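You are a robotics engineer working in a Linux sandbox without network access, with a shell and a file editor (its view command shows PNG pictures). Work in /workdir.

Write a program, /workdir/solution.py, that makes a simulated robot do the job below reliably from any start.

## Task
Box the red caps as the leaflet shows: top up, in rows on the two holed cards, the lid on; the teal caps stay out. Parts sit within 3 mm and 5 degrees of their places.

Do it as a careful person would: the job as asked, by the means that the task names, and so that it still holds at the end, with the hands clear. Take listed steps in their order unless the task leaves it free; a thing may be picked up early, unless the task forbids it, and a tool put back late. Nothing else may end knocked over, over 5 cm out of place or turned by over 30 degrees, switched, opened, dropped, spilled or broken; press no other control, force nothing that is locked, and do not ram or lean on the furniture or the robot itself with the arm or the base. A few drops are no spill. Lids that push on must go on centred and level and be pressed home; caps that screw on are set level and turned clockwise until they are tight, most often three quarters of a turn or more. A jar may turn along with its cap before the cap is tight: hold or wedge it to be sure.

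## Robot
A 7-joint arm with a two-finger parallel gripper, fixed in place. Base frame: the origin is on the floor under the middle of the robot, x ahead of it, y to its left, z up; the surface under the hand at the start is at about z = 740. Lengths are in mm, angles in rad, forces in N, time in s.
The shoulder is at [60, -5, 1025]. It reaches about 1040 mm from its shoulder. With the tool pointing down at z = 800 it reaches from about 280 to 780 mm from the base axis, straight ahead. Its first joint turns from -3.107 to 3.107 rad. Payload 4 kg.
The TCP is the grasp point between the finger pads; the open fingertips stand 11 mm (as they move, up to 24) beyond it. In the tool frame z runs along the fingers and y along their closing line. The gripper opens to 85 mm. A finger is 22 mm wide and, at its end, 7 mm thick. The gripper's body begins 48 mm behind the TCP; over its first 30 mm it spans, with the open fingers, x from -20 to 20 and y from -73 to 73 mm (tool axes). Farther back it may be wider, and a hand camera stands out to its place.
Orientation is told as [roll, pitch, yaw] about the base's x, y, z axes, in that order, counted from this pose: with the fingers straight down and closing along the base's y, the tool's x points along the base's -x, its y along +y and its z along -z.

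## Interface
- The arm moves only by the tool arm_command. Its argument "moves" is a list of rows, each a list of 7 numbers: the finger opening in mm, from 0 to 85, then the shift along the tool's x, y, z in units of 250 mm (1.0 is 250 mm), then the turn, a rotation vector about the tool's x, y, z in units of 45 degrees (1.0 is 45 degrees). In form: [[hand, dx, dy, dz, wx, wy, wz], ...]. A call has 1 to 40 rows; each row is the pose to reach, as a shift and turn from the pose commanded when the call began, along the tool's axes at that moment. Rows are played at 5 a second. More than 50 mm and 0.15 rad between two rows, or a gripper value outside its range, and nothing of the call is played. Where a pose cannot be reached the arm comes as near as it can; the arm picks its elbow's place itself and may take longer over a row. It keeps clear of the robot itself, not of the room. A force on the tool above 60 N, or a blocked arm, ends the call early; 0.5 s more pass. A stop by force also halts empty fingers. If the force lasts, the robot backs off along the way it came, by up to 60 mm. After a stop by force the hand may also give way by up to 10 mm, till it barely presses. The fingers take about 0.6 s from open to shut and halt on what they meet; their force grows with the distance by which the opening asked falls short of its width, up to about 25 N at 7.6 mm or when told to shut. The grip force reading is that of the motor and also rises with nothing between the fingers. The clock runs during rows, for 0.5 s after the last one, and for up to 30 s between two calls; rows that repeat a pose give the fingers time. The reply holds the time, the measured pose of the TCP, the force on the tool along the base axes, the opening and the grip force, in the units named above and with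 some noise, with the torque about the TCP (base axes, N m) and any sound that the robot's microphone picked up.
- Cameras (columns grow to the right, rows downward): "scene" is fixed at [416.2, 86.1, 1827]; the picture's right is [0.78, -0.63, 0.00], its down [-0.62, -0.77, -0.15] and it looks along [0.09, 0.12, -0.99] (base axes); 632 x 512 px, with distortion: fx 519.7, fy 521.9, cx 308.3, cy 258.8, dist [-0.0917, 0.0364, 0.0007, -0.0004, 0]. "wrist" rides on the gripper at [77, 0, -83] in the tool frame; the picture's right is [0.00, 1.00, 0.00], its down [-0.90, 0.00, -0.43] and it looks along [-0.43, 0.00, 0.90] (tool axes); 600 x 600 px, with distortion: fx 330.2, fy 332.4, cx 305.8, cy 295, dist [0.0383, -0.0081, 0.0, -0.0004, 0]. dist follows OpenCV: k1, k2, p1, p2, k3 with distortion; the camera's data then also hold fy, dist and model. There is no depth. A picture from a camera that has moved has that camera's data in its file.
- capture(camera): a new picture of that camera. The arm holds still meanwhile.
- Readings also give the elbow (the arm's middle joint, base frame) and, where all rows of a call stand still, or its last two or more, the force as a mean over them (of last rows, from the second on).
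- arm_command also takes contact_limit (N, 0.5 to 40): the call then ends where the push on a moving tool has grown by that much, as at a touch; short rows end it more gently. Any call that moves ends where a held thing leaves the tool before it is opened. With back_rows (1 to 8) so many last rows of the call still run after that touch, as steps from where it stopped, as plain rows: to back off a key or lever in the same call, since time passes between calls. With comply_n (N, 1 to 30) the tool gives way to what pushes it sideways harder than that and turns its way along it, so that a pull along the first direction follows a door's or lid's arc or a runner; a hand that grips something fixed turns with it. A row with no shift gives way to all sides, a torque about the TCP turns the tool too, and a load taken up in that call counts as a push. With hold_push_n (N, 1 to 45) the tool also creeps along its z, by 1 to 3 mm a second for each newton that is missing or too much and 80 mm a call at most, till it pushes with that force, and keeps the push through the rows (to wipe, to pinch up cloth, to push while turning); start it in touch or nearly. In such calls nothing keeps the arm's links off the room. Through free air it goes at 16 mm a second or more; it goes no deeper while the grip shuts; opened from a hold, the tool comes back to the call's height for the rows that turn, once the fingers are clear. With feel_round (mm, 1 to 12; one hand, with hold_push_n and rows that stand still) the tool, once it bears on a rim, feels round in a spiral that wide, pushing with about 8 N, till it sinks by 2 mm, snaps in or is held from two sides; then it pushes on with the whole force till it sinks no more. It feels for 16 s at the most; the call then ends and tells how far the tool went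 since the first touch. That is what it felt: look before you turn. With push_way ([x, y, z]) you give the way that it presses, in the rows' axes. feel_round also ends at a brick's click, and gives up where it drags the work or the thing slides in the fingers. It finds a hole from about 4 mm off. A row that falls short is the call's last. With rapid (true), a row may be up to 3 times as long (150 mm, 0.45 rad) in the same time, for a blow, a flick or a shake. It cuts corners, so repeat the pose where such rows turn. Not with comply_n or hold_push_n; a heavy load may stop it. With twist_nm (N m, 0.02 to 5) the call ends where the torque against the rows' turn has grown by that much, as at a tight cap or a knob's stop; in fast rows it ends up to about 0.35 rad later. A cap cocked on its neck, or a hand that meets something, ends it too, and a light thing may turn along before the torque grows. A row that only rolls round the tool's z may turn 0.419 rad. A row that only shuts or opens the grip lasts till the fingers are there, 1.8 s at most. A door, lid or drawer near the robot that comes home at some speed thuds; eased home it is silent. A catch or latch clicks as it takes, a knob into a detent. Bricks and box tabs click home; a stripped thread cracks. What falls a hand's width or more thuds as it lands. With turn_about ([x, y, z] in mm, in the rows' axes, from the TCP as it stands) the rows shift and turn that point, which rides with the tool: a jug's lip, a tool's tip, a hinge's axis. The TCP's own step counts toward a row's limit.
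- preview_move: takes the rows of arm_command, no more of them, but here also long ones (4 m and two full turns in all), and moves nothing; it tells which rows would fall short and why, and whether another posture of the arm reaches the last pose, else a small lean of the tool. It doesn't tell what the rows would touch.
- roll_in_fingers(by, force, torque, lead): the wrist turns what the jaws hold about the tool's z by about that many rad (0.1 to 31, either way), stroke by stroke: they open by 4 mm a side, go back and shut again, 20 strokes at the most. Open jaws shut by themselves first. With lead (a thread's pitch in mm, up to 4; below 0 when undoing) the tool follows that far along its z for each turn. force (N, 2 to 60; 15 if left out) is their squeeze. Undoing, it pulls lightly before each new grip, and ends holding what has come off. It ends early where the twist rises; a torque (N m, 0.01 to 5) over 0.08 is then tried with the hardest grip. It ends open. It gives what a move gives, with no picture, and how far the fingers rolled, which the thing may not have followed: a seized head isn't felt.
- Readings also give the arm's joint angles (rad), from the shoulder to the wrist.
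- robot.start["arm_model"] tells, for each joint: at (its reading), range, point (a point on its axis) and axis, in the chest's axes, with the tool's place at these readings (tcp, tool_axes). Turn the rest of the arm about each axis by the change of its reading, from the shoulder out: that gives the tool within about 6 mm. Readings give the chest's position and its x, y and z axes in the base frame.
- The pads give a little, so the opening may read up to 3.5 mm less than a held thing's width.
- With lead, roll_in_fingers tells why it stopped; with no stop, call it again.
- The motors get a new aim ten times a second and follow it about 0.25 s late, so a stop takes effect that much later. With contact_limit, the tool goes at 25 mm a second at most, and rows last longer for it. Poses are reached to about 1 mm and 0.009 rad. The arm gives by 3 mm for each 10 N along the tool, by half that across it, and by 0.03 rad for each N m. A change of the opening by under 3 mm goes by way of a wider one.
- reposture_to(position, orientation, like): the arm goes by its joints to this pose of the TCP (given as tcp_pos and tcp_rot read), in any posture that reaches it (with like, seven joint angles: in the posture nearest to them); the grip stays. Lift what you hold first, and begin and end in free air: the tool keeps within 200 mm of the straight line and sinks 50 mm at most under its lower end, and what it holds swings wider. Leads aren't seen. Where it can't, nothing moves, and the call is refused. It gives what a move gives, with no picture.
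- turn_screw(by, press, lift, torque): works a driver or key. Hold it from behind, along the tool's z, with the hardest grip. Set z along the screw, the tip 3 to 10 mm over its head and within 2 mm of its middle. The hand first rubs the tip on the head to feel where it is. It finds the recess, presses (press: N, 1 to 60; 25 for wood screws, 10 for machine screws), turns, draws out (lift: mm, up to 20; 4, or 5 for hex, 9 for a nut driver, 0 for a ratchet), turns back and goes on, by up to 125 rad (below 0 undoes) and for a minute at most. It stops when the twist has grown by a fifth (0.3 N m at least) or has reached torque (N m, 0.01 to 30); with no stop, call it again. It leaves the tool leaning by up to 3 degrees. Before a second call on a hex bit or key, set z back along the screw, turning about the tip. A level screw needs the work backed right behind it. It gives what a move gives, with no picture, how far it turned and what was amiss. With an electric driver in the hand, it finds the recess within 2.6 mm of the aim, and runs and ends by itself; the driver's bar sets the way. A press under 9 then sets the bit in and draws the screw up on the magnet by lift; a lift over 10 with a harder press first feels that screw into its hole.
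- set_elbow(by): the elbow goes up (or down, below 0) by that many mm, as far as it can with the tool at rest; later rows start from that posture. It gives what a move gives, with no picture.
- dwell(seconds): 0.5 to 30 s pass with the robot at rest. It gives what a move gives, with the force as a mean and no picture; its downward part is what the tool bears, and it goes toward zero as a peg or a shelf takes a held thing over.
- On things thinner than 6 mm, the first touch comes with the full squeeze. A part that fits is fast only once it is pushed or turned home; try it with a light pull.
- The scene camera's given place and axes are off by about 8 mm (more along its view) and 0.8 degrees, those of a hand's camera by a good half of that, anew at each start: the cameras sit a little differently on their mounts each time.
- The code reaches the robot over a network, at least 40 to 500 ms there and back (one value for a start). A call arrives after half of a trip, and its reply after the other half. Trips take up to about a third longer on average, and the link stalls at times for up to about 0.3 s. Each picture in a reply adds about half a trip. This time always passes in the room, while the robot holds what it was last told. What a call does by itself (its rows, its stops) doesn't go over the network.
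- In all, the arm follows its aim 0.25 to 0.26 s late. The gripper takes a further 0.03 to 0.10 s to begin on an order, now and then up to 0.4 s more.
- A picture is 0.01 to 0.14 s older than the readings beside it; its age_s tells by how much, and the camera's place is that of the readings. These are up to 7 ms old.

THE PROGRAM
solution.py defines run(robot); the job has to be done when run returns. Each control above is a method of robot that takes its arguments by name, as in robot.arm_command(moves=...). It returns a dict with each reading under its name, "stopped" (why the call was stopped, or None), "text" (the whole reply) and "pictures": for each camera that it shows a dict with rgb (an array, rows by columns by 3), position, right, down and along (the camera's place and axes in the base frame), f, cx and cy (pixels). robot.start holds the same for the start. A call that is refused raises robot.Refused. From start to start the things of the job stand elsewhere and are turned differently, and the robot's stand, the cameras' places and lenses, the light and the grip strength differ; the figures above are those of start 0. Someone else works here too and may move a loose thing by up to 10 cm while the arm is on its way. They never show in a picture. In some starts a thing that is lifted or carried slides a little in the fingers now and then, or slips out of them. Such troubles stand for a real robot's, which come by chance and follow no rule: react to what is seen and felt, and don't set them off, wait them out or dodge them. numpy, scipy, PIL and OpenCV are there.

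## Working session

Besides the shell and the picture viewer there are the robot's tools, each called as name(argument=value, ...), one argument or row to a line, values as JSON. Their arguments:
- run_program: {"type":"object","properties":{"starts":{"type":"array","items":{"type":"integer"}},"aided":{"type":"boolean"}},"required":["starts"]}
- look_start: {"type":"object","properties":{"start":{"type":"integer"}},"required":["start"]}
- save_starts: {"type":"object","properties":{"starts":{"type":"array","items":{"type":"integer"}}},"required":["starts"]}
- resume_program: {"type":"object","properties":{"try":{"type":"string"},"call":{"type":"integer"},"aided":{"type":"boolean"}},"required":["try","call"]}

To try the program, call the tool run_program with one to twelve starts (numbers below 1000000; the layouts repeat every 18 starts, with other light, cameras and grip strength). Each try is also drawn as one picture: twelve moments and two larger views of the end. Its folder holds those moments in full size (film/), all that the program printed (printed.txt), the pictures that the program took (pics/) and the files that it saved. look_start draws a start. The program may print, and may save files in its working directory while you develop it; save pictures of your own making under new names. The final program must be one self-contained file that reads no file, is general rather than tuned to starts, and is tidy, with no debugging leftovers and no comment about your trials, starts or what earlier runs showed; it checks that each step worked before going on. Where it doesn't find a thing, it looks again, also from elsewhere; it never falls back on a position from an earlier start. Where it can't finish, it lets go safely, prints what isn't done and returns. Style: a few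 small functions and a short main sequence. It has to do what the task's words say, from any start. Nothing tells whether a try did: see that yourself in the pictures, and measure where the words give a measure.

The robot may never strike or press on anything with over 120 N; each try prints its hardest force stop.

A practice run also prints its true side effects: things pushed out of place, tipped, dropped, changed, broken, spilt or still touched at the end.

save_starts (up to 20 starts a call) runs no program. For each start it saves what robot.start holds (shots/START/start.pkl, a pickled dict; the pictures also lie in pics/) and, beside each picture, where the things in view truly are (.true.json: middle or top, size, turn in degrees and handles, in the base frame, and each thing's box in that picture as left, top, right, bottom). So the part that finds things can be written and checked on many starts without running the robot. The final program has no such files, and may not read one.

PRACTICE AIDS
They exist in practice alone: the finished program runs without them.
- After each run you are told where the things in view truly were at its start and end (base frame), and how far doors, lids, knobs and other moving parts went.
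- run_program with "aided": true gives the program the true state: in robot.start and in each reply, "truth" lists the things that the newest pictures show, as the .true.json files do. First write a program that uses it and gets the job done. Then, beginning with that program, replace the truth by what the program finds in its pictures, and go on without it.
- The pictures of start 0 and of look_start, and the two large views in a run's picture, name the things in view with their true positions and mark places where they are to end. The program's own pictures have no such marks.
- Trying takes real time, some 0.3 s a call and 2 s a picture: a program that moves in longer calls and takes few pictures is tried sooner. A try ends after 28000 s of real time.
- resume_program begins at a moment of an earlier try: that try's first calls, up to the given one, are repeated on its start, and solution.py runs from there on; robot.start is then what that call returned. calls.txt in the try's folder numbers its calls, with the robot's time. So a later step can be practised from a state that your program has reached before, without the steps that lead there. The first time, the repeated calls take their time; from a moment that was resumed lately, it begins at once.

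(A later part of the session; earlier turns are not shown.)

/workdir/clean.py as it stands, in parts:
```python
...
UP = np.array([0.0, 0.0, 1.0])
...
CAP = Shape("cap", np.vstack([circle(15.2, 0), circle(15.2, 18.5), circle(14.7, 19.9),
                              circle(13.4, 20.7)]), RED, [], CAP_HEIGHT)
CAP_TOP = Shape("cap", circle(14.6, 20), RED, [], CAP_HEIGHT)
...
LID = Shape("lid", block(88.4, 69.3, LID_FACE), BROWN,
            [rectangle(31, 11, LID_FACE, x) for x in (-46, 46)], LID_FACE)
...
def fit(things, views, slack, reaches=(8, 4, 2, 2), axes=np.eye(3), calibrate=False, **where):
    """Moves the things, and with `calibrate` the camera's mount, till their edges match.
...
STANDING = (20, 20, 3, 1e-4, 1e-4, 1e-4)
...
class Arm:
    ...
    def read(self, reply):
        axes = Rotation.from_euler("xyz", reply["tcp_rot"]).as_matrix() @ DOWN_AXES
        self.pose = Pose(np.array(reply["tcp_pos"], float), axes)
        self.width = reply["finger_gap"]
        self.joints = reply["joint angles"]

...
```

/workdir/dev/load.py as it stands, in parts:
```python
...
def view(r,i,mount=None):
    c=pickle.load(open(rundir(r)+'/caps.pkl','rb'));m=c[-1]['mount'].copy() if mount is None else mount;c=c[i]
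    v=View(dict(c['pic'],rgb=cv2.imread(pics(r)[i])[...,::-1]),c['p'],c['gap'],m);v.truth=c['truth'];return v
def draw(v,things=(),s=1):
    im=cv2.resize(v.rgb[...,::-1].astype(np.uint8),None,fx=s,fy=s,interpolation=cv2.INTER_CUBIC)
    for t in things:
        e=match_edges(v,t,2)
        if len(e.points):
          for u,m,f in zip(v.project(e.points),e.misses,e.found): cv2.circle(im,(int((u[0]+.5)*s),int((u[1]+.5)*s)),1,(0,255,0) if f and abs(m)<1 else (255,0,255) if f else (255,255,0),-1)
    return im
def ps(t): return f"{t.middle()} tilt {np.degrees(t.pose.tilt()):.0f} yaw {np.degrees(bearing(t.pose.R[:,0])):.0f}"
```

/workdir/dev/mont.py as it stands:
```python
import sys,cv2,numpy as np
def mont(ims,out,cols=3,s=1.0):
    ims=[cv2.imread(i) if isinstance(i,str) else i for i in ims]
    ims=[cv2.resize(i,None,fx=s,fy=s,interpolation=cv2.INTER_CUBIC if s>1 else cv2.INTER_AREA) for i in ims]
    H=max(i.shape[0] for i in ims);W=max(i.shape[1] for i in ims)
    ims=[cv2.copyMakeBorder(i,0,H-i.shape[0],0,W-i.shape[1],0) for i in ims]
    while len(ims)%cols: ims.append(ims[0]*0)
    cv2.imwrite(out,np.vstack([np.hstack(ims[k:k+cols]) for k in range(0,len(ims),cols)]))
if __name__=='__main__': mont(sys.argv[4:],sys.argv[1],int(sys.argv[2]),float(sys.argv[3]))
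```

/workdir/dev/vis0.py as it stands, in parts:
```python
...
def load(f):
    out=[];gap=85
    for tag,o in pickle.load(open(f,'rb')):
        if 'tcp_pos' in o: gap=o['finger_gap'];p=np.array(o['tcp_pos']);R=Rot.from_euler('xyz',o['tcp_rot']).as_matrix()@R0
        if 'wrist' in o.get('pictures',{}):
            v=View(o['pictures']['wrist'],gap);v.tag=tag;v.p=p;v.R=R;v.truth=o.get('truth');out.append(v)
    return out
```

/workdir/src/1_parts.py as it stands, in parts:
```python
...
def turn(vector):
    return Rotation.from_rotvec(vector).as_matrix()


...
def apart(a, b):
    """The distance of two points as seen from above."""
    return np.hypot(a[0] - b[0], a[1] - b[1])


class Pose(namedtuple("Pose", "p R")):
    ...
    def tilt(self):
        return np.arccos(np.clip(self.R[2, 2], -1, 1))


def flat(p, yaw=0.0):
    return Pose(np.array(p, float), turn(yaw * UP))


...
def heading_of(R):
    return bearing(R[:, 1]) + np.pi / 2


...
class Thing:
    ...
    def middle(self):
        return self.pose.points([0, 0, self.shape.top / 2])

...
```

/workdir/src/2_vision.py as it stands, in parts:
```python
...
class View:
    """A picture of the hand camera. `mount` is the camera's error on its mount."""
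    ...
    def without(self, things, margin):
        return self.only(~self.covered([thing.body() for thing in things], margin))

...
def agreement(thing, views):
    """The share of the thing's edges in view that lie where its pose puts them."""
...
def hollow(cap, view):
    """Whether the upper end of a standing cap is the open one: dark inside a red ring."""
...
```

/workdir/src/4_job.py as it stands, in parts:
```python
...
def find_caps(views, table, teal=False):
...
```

```bash
cd /workdir && cat /tmp/ev.py; echo ------; cat /tmp/a.py
```

```text
exec(open('/workdir/dev/load.py').read())
S=pickle.load(open('/tmp/capset.pkl','rb'))
V=[(s,View(dict(s['pic'],rgb=cv2.imread(s['f'])[...,::-1]),s['p'],s['gap'],s['m'])) for s in S[::2] if s['kind']!='top']
U=[view(8,i) for i in range(10,20)]
for name,prof in {'old':[(15.2,0),(15.2,18.5),(14.7,19.9),(13.4,20.7)],
   'a':[(15.6,0),(15.2,18.5),(14.7,19.9),(13.4,20.7)],
   'b':[(15.6,0),(15.1,18.5),(14.7,20.1),(13.4,21)],
   'c':[(15.5,0),(15.2,18.5),(14.8,20.1),(13.4,21)],
   'd':[(15.6,0),(15.3,18.5),(14.9,20.1),(13.6,21)]}.items():
    C=CAP._replace(body=np.vstack([circle(*x) for x in prof]));res={}
    for s,v in V:
        q=s['true'][0];z0=q[2]-10.4
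        if s['kind']=='hover': z0=740 if q[2]<752 else 744
        p=np.array([q[0],q[1],z0]);t=Thing(C,flat(p))
        if s['kind']=='held': fit([t],[v],(4,1,2,.005,.05,.005),(16,8,4,2,2),axes=v.hand.R)
        else: fit([t],[v],(20,20,1,1e-4,1e-4,1e-4),(12,6,3,2))
        res.setdefault(s['kind'],[]).append([*(turn(-heading_of(v.hand.R)*UP)@(t.pose.p-p)),agreement(t,[v])])
    print(name,*[f"{k} {np.mean(e,0)} sd {np.std(e,0)[:3]} minag {np.min(e,0)[3]:.2f}" for k,e in res.items()])
    o=[]
    for v in U[6:]:
        t=Thing(C,Pose(np.array([450,72,761.]),turn([np.pi,0,0])));fit([t],[v],(20,20,2,1e-4,1e-4,1e-4),(12,6,3,2));o+=[t.middle()[2]-750.4,agreement(t,[v])]
    for v in U[:4]:
        t=Thing(C,Pose(np.array([447.8,60.3,755.]),turn([0,0,.17])@turn([-np.pi/2,0,0])));fit([t],[v],(20,20,2,1e-4,1e-4,.1),(12,6,3,2));o+=[t.middle()[2]-755.3,agreement(t,[v])]
    print('   ',np.array(o))
------
exec(open('/workdir/dev/load.py').read())
V=[view((7,6),i) for i in range(10,14)]
for place in ([633,35],[560,100],[720,-60]):
    t=time.time();s,c=search_fallen(CARD,V,741.0,np.array(place+[0.]));print(s,ps(c),time.time()-t)
t=time.time();print([(ps(x),agreement(x,V)) for x in search(CARTON,V,741)],[(ps(x),agreement(x,V)) for x in search(CARD,V,741)],[(ps(x),agreement(x,V)) for x in search(LID,V,741)],time.time()-t)
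t=time.time();C=find_caps(CAP,V,741);print(len(C),time.time()-t)
for x in C+find_caps(TEAL_CAP,V,741): print(ps(x),round(agreement(x,V),2))
mont([draw(v,[c]+C) for v in V],'v/a.png',2)
```

```bash
cd /workdir && mv src/4_job.py old/4_job_007.py && cat > /tmp/t_caps.py <<'E'
exec(open('/workdir/dev/load.py').read())
for r in [(7,5),(7,8),(7,4),(7,10),(7,15),(7,7),(7,9),(6,1),(6,3)]:
    vs=[view(r,i) for i in range(5)]
    t=time.time()
    caps=find_caps(CAP,vs,740); teal=find_caps(TEAL_CAP,vs,740)
    T={}
    for v in vs:
        for x in v.truth or []:
            if 'cap' in x['name'] and 'carton' not in x['name']: T[tuple(x['centre'])]=x['name']
    err=[min(np.linalg.norm(c.middle()-np.array(k)) for k in T) for c in caps]
    print(r,len(caps),len(teal),'t %.1f'%(time.time()-t),'err',np.round(sorted(err)[-4:],1),'tilts',[round(np.degrees(c.pose.tilt())) for c in caps+teal if c.pose.tilt()>0.05],'ag',np.round(sorted(agreement(c,vs) for c in caps)[:3],2),[ps(c) for c in teal])
for idx in ([10,11,12],[13],[16,17,18],[19]):
    vs=[view(8,i) for i in idx]
    caps=find_caps(CAP,vs,740)
    print(idx,len(caps),[(ps(c),round(agreement(c,vs),2),hollow(c,vs[0])) for c in caps if apart(c.middle(),[448,70])<30],[ps(c) for c in caps if c.pose.tilt()>0.05])
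E
python3 /tmp/t_caps.py
```

```text
(7, 5) 16 2 t 1.2 err [  1.9  82.   84.8 117.4] tilts [] ag [0.87 0.97 0.99] ['[574.34 292.52 753.86] tilt 0 yaw 0', '[521.78 -85.59 752.26] tilt 0 yaw 0']
(7, 8) 16 2 t 3.6 err [  3.2  78.7  79.3 169.5] tilts [7] ag [0.95 0.96 0.99] ['[584.54  28.27 753.72] tilt 7 yaw -15', '[ 529.52 -318.23  757.6 ] tilt 0 yaw 0']
(7, 4) 16 2 t 4.4 err [  2.7  57.   98.  138.8] tilts [5] ag [0.98 0.99 1.  ] ['[574.15 442.66 752.28] tilt 5 yaw -20', '[522.95  64.87 753.56] tilt 0 yaw -0']
(7, 10) 16 2 t 3.9 err [  2.2 107.1 110.7 115.9] tilts [5] ag [0.98 0.99 0.99] ['[573.79 393.29 752.94] tilt 5 yaw -17', '[522.52  15.12 754.  ] tilt 0 yaw 0']
(7, 15) 16 2 t 4.5 err [  2.   66.8  78.6 223.1] tilts [10, 4] ag [0.83 0.97 0.98] ['[624.22 292.77 752.15] tilt 10 yaw -5', '[572.61 -85.13 752.7 ] tilt 4 yaw -8']
(7, 7) 16 2 t 4.1 err [ 1.6  1.8 79.4 85. ] tilts [] ag [0.96 0.96 0.96] ['[584.79 336.27 752.28] tilt 0 yaw 0', '[522.9  -34.83 754.04] tilt 0 yaw -0']
(7, 9) 16 2 t 4.1 err [  2.2  74.1 103.3 108. ] tilts [] ag [0.94 0.97 0.98] ['[575.26 242.5  754.39] tilt 0 yaw 0', '[ 528.07 -132.61  757.46] tilt 0 yaw -0']
(6, 1) 16 2 t 3.8 err [ 1.4  1.8 80.9 82.7] tilts [] ag [0.95 0.96 0.97] ['[625.15 242.46 751.26] tilt 0 yaw -0', '[ 573.06 -135.5   751.14] tilt 0 yaw -0']
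(6, 3) 16 2 t 2.4 err [  2.   63.7 158.5 179.7] tilts [] ag [0.94 0.97 0.97] ['[624.89 242.5  752.11] tilt 0 yaw 0', '[ 571.95 -135.71  754.83] tilt 0 yaw 0']
[10, 11, 12] 8 [('[446.19  70.58 755.07] tilt 91 yaw 2', np.float64(0.97), np.False_)] ['[446.19  70.58 755.07] tilt 91 yaw 2']
[13] 11 [('[446.01  70.46 750.5 ] tilt 94 yaw -96', np.float64(1.0), np.False_)] ['[446.01  70.46 750.5 ] tilt 94 yaw -96']
[16, 17, 18] 8 [('[450.42  72.08 754.1 ] tilt 0 yaw -0', np.float64(0.76), np.True_)] []
[19] 11 [('[451.47  72.02 771.56] tilt 1 yaw -2', np.float64(1.0), np.True_)] []
```

```bash
cd /workdir && cat > /tmp/ev2.py <<'E'
exec(open('/workdir/dev/load.py').read())
S=pickle.load(open('/tmp/capset.pkl','rb'))
res={}
for s in S:
    v=View(dict(s['pic'],rgb=cv2.imread(s['f'])[...,::-1]),s['p'],s['gap'],s['m'])
    H=turn(-heading_of(v.hand.R)*UP)
    if s['kind']=='held':
        q=s['true'][0];p=np.array([q[0],q[1],q[2]-10.4])
        for name,mask,dz in (('all',0,0),('front',1,0),('front z+3',1,3),('all z+3',0,3)):
            t=Thing(CAP,flat(p+[1,-1,dz]))
            w=v.without([Thing(CAP_TOP,t.pose)],6) if mask else v
            fit([t],[w],(4,1,.01,1e-4,1e-4,1e-4),(12,6,3,2),axes=v.hand.R)
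            res.setdefault(name,[]).append([*(H@(t.pose.p-p)),agreement(t,[w]),agreement(t,[v])])
    if s['kind']=='hover':
        q=s['true'][0];p=np.array([q[0],q[1],740 if q[2]<752 else 744.])
        t=Thing(CAP,flat(p+[1,-1,1.5]));fit([t],[v],STANDING,(12,6,3,2))
        res.setdefault('hover',[]).append([*(H@(t.pose.p-p)),agreement(t,[v]),hollow(t,v)])
    if s['kind']=='top':
        for q in s['true']:
            p=np.array([q[0],q[1],746.9 if q[2]<770 else 770.3])
            t=Thing(CAP_TOP,flat(p+[1,-1,0]));fit([t],[v],(5,5,.01,1e-4,1e-4,1e-4),(6,3,2))
            res.setdefault('top',[]).append([*(H@(t.pose.p-p)),agreement(t,[v]),np.hypot(*(t.pose.p-p)[:2])])
for k,e in res.items():
    e=np.array(e,float);print(k,len(e),'mean',e.mean(0),'sd',e.std(0),'min',e.min(0),'max',e.max(0))
E
python3 /tmp/ev2.py; grep -h "measure_card" runs/00[67]_*/dbg.txt | awk 'NR%9==1' | cut -c1-90 | head -30; grep -h "measure_grip" -B1 runs/007_*/dbg.txt | grep -E "refit (card|lid)" | cut -c1-45 | awk '{print $4,$7}' | xargs; grep -h "LID" -B1 runs/00[67]_*/dbg.txt | cut -c1-110
```

```text
hover 143 mean [-0.26 -0.01 -0.19  1.    0.  ] sd [0.42 0.34 0.55 0.01 0.  ] min [-1.19 -0.94 -1.75  0.88  0.  ] max [1.17 0.79 1.09 1.   0.  ]
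top 527 mean [ 0.03 -0.03  0.    0.86  0.66] sd [0.52 0.54 0.   0.18 0.34] min [-1.63 -1.42 -0.    0.    0.03] max [1.83 1.08 0.   1.   1.87]
all 92 mean [-0.14 -0.18 -0.    0.99  0.99] sd [0.37 0.31 0.   0.04 0.04] min [-1.09 -0.78 -0.01  0.76  0.76] max [0.6  0.4  0.01 1.   1.  ]
front 92 mean [-0.12 -0.18 -0.    1.    0.98] sd [0.35 0.31 0.   0.   0.06] min [-1.05 -0.82 -0.01  1.    0.72] max [0.62 0.46 0.01 1.   1.  ]
front z+3 92 mean [ 1.42 -0.15  3.    1.    0.57] sd [0.37 0.32 0.01 0.   0.02] min [ 0.33 -0.89  2.99  1.    0.53] max [2.27 0.49 3.02 1.   0.65]
all z+3 92 mean [ 1.43 -0.16  3.    0.57  0.57] sd [0.38 0.32 0.01 0.02 0.02] min [ 0.33 -0.89  2.99  0.51  0.51] max [2.27 0.4  3.02 0.65 0.65]
[51 108s] measure_card True [0.4 0.3 4.4] r[ 0.   0.1 -0. ]
[131 234s] measure_card True [ 0.1 -0.5  4.5] r[ 0.1  0.1 -0.1]
[177 312s] measure_card True [ 0.8 -0.2  4.5] r[0.1 0.1 0.1]
[355 580s] measure_card True [-0.5 -0.  28.2] r[-0.   0.1  0.1]
[151 268s] measure_card True [ 0.7 -0.5  4.8] r[ 0.1  0.1 -0.2]
[80 188s] measure_card True [ 0.8 -0.2  4.7] r[-0.  -0.3  0.1]
[291 580s] measure_card True [-0.3 -0.  28.3] r[-0.1 -0.2  0.1]
[78 166s] measure_card True [0.4 0.3 4.9] r[ 0.  -0.3 -0. ]
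[293 518s] measure_card True [ 1.8  0.3 28.3] r[ 0.  -0.1  0.3]
[536 934s] measure_card False [ 1.  -0.3 28.3] r[-0.1 -0.2  0.2]
[237 438s] measure_card True [-0.6  0.1  4.7] r[0.1 0.2 0.1]
[536 954s] measure_card True [-1.8  0.3 28.2] r[-0.   0.1  0. ]
[208 387s] measure_card True [-0.8  0.6  4.7] r[0.  0.2 0. ]
[419 756s] measure_card False [-0.4  0.1 28.2] r[ 0.1  0.1 -0.1]
[192 353s] measure_card True [0.4 0.  4.4] r[-0.1  0.2 -0.1]
[414 736s] measure_card False [-1.   0.1 28.2] r[ 0.   0.2 -0.1]
[203 378s] measure_card True [ 0.4 -0.5  4.5] r[-0.1 -0.1  0.5]
[424 762s] measure_card False [ 1.  -0.3 28.2] r[ 0.1 -0.2  0.1]
[215 358s] measure_card True [-0.4 -0.5  4.4] r[ 0.1  0.1 -0.1]
[433 692s] measure_card False [ 0.  -0.4 28. ] r[ 0.1 -0.  -0.2]
card 0.75 card 0.73 card 0.86 card 0.87 card 0.85 card 0.98 card 0.86 lid 0.81 card 0.87 card 0.89 card 0.91 card 0.92 card 0.92 card 0.93 lid 0.75 card 0.86 card 0.94 lid 0.68 card 0.81 card 0.90 lid 0.70 card 0.86 card 0.98 lid 0.70 card 0.86 card 0.96 lid 0.73
[572 993s] refit lid True ag 1.00 [450.  118.3 777.7] r[  0.2   0.1 166.9]
[572 993s] close_lid LID [-0.2  1.1 38.5] r[   0.2    0.1 -180. ]
--
[571 1016s] refit lid True ag 1.00 [568.6 265.4 778.2] r[ 0.2 -0.1 87.7]
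[571 1016s] close_lid LID [ 0.3  0.9 38.7] r[   0.2   -0.1 -179.2]
--
[453 814s] refit lid True ag 1.00 [556.4 106.9 778.1] r[ 0.  -0.1 88.8]
[453 814s] close_lid LID [-0.4  1.2 38.1] r[  0.   -0.1 179.8]
--
[442 784s] refit lid True ag 1.00 [573.6 190.1 778.4] r[-0.1 -0.  86.7]
[442 784s] close_lid LID [-0.   1.  38.4] r[ -0.1  -0.  179.8]
--
[455 816s] refit lid True ag 1.00 [ 564.8 -107.4  777.9] r[-0.1  0.2 89.8]
[455 816s] close_lid LID [-0.6 -0.2 38.5] r[ -0.1   0.2 180. ]
--
[475 755s] refit lid True ag 1.00 [575.6  86.9 778.3] r[-0.2  0.1 89.9]
[475 755s] close_lid LID [-0.1  0.7 38.3] r[  -0.2    0.1 -179.8]
```

```bash
cd /workdir && for d in runs/007_*; do echo $d; grep -E "measure_card|set_down .* (card|lid)|set_down False" $d/dbg.txt | sed -E 's/.*measure_card (T|F)\w+ \[ *(\S+) +(\S+) .*/\1(\2,\3)/; s/.*set_down (\w+) err (.*) (\w+)$/\n  SET \1 \2 \3/' | xargs; done; cat > /tmp/ev3.py <<'E'
exec(open('/workdir/dev/load.py').read())
S=pickle.load(open('/tmp/capset.pkl','rb'))
bad=[]
A=[]
for s in S:
    if s['kind']!='top': continue
    v=View(dict(s['pic'],rgb=cv2.imread(s['f'])[...,::-1]),s['p'],s['gap'],s['m'])
    for q in s['true']:
        p=np.array([q[0],q[1],746.9 if q[2]<770 else 770.3])
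        t=Thing(CAP_TOP,flat(p+[1,-1,0]));fit([t],[v],(5,5,.01,1e-4,1e-4,1e-4),(6,3,2));a=agreement(t,[v]);A.append(a)
        if a<0.5: bad.append((s['r'],s['i'],q,round(a,2)))
print(bad,np.percentile(A,[1,2,5,10,50]))
E
python3 /tmp/ev3.py
```

```text
runs/007_start10
SET True [ 1.7 -1.1 0.2] card T(1.4,-1.3) SET True [0.9 0.3 0.4] card T(0.8,-0.2) T(0.9,-0.1) T(0.8,-0.2) T(1.,-0.1) T(0.9,-0.1) T(1.,-0.3) T(0.9,-0.1) T(1.,-0.2) T(1.1,-0.) SET True [-0.4 0.1 0. ] card T(-0.3,-0.) T(-0.2,-0.) T(-0.2,-0.1) T(-0.6,-0.1) T(-0.8,0.1) T(-0.6,-0.3) T(-0.5,-0.3) T(-0.4,-0.2)
runs/007_start15
SET True [ 0.5 -1.2 0.1] card T(0.6,-1.5) SET True [0.6 0.5 0.6] card T(0.4,0.3) T(0.5,0.4) T(0.5,0.4) T(0.4,0.1) T(0.1,0.2) T(0.2,0.1) T(0.2,0.1) T(0.2,0.) T(0.2,0.1) SET True [ 2. -0.3 0.1] card T(1.8,0.3) SET True [0.8 0.8 0.6] card T(0.6,0.7) T(0.7,0.7) T(0.7,0.8) T(0.6,0.2) T(0.8,-0.2) T(0.8,-0.4) T(0.9,-0.4) T(1.,-0.3) F(1.,-0.3) SET True [ 0.4 0.7 -0.2] lid
runs/007_start4
SET True [0.7 0.5 0.2] card T(-0.6,-0.6) T(-0.7,-0.4) T(-0.7,-0.4) T(-0.7,-0.4) T(-0.6,-0.4) T(-0.7,-0.6) T(-0.8,-0.4) T(-0.7,-0.4) T(-0.6,0.1) SET False [0.9 1.2 2.4] card SET False [1.1 0.3 2.3] card SET False [0.1 0.8 2.6] card SET False [0.2 0.1 1.9] card SET True [0.9 0.3 0.2] card T(-0.8,0.6) T(-0.8,0.6) T(-1.8,0.9) T(-1.6,0.6) T(-1.8,0.6) T(-1.9,0.2) T(-2.3,0.2) T(-2.3,0.2) T(-1.8,0.3) SET True [ 0.4 -0.1 0.1] lid
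runs/007_start5
SET True [-0.1 0.9 0.1] card T(-0.9,-0.) T(-1.,0.) T(-0.9,0.) T(-0.9,0.1) T(-1.,0.) T(-1.,-0.1) T(-1.,-0.1) T(-0.9,0.2) T(-0.8,0.6) SET True [0.4 0.1 0.2] card T(-0.2,0.1) T(-0.3,0.2) T(-0.4,0.2) T(-0.3,0.2) T(-0.1,0.3) T(-0.3,0.) T(-0.3,0.) T(-0.4,0.1) F(-0.4,0.1) SET True [ 1. 0.1 -0.3] lid
runs/007_start6

runs/007_start7
SET True [ 0.3 -0.2 0.3] card T(0.4,-0.2) T(0.3,-0.2) T(0.4,-0.3) T(0.4,-0.3) T(0.4,-0.3) T(0.5,-0.3) T(0.2,-0.1) T(0.3,-0.) T(0.4,0.) SET True [0.7 0.7 0.1] card T(-0.6,0.6) T(-0.7,0.6) T(-0.8,0.7) T(-0.7,0.5) T(-0.7,0.4) T(-0.8,0.) T(-0.9,0.) T(-1.,0.1) F(-1.,0.1) SET True [ 0.4 -0. -0.6] lid
runs/007_start8
SET True [-0.2 -0.1 0.1] card T(0.5,-0.1) T(0.5,-0.1) T(0.4,-0.4) T(0.4,-0.4) T(0.1,-0.6) T(0.4,-0.7) T(0.6,-0.6) T(0.6,-0.6) T(0.4,-0.5) SET True [-0.1 -0.5 0.3] card T(0.6,-0.3) T(0.8,-0.2) T(0.9,-0.1) T(0.8,-0.1) T(0.5,-0.1) T(0.8,-0.3) T(0.9,-0.3) T(1.,-0.3) F(1.,-0.3) SET True [-0.4 0.8 -0.4] lid
runs/007_start9
SET True [-0.6 0.4 0.1] card T(-0.6,-0.8) T(-0.5,-0.8) T(-0.5,-0.8) T(-0.2,-0.7) T(-0.1,-0.7) T(-0.2,-0.9) T(-0.2,-0.9) T(-0.2,-0.6) T(-0.4,-0.5) SET True [-0.4 -0.3 0.1] card T(0.1,-0.2) T(0.1,-0.2) T(0.1,-0.3) T(0.1,-0.2) T(0.4,-0.1) T(0.2,-0.5) T(0.1,-0.4) T(0.,-0.4) F(0.,-0.4) SET True [-0.5 -0.2 -0.4] lid
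[((7, 7), 40, array([545., 173., 757.]), np.float64(0.0)), ((7, 7), 40, array([550., 248., 757.]), np.float64(0.0)), ((7, 7), 40, array([595., 133., 757.]), np.float64(0.0)), ((7, 7), 40, array([597., 169., 757.]), np.float64(0.0)), ((7, 7), 40, array([547., 213., 757.]), np.float64(0.0)), ((7, 7), 40, array([542., 136., 757.]), np.float64(0.0)), ((7, 7), 40, array([601., 245., 757.]), np.float64(0.37)), ((7, 7), 43, array([546., 173., 757.]), np.float64(0.0)), ((7, 7), 43, array([550., 248., 757.]), np.float64(0.0)), ((7, 7), 43, array([595., 133., 757.]), np.float64(0.0)), ((7, 7), 43, array([597., 169., 757.]), np.float64(0.0)), ((7, 7), 43, array([548., 213., 757.]), np.float64(0.0)), ((7, 7), 43, array([543., 136., 757.]), np.float64(0.0)), ((7, 7), 43, array([602., 245., 757.]), np.float64(0.42)), ((7, 8), 40, array([ 541., -165.,  757.]), np.float64(0.0)), ((7, 8), 40, array([594., -89., 757.]), np.float64(0.0)), ((7, 8), 40, array([542., -54., 757.]), np.float64(0.0)), ((7, 8), 40, array([541., -90., 757.]), np.float64(0.0)), ((7, 8), 40, array([ 593., -131.,  757.]), np.float64(0.0)), ((7, 8), 40, array([ 592., -165.,  757.]), np.float64(0.37)), ((7, 8), 40, array([ 540., -129.,  757.]), np.float64(0.0))] [0.   0.   0.7  0.76 0.92]
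```

```bash
cd /workdir && grep -B3 -A3 "measure_grip" runs/007_start7/dbg.txt | tail -8 | cut -c1-150; cat > /tmp/b.py <<'E'
exec(open('/workdir/dev/load.py').read())
import re
ims=[]
for st in (7,5):
    t=open(f'runs/007_start{st}/dbg.txt').read()
    m=re.findall(r'pic (\d+) .*\n.*refit lid True ag \S+ \[(.*?)\] r\[(.*?)\].*\n.*measure_grip',t)[-1]
    v=view((7,st),int(m[0]));T=Thing(LID,Pose(np.array(m[1].split(),float),Rotation.from_euler('xyz',np.array(m[2].split(),float),degrees=True).as_matrix()))
    fit([T],[v],(10,2,10,.02,.2,.02),(4,2,2),axes=v.hand.R);print(ps(T),agreement(T,[v]),[x for x in v.truth if 'lid' in x['name']])
    ims.append(draw(v,[T],1.5))
mont(ims,'v/a.png',2)
E
python3 /tmp/b.py
```

```text
--
[429 761s] close_on True lid err [-0.6  0.3  0.2] w 4.0 head 1 lean 2
[432 766s]   pic 67 [522.6 192.6 855.9] q [ 0.4  0.6 -0.   1.6  0.1  0.8 -0.5]
[432 766s] refit lid True ag 0.70 [523.3 192.5 809. ] r[-0.2  0.  87.3]
[432 766s] measure_grip [-1.1  0.1 46.8] r[-177.9   -0.1  -90.1]
[432 766s] refit carton True ag 0.98 [572.6 190.1 739.9] r[  0.   -0.  -93.1] true [573.0, 190.0, 767.0] -93.0 tilt 0
[434 769s]   settle 0.6 [-0.5 -0.3  0. ][-1 -2 -1]
[436 772s]   settle 0.6 [0.  1.1 0.9][-1 -2 -1] > [ 0.2 -0.2  0. ][-1 -2 -1]
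[523.31 192.5  818.54] tilt 0 yaw 87 0.7094972067039106 []
[506.84 108.03 818.07] tilt 0 yaw 89 0.6979166666666666 []
```

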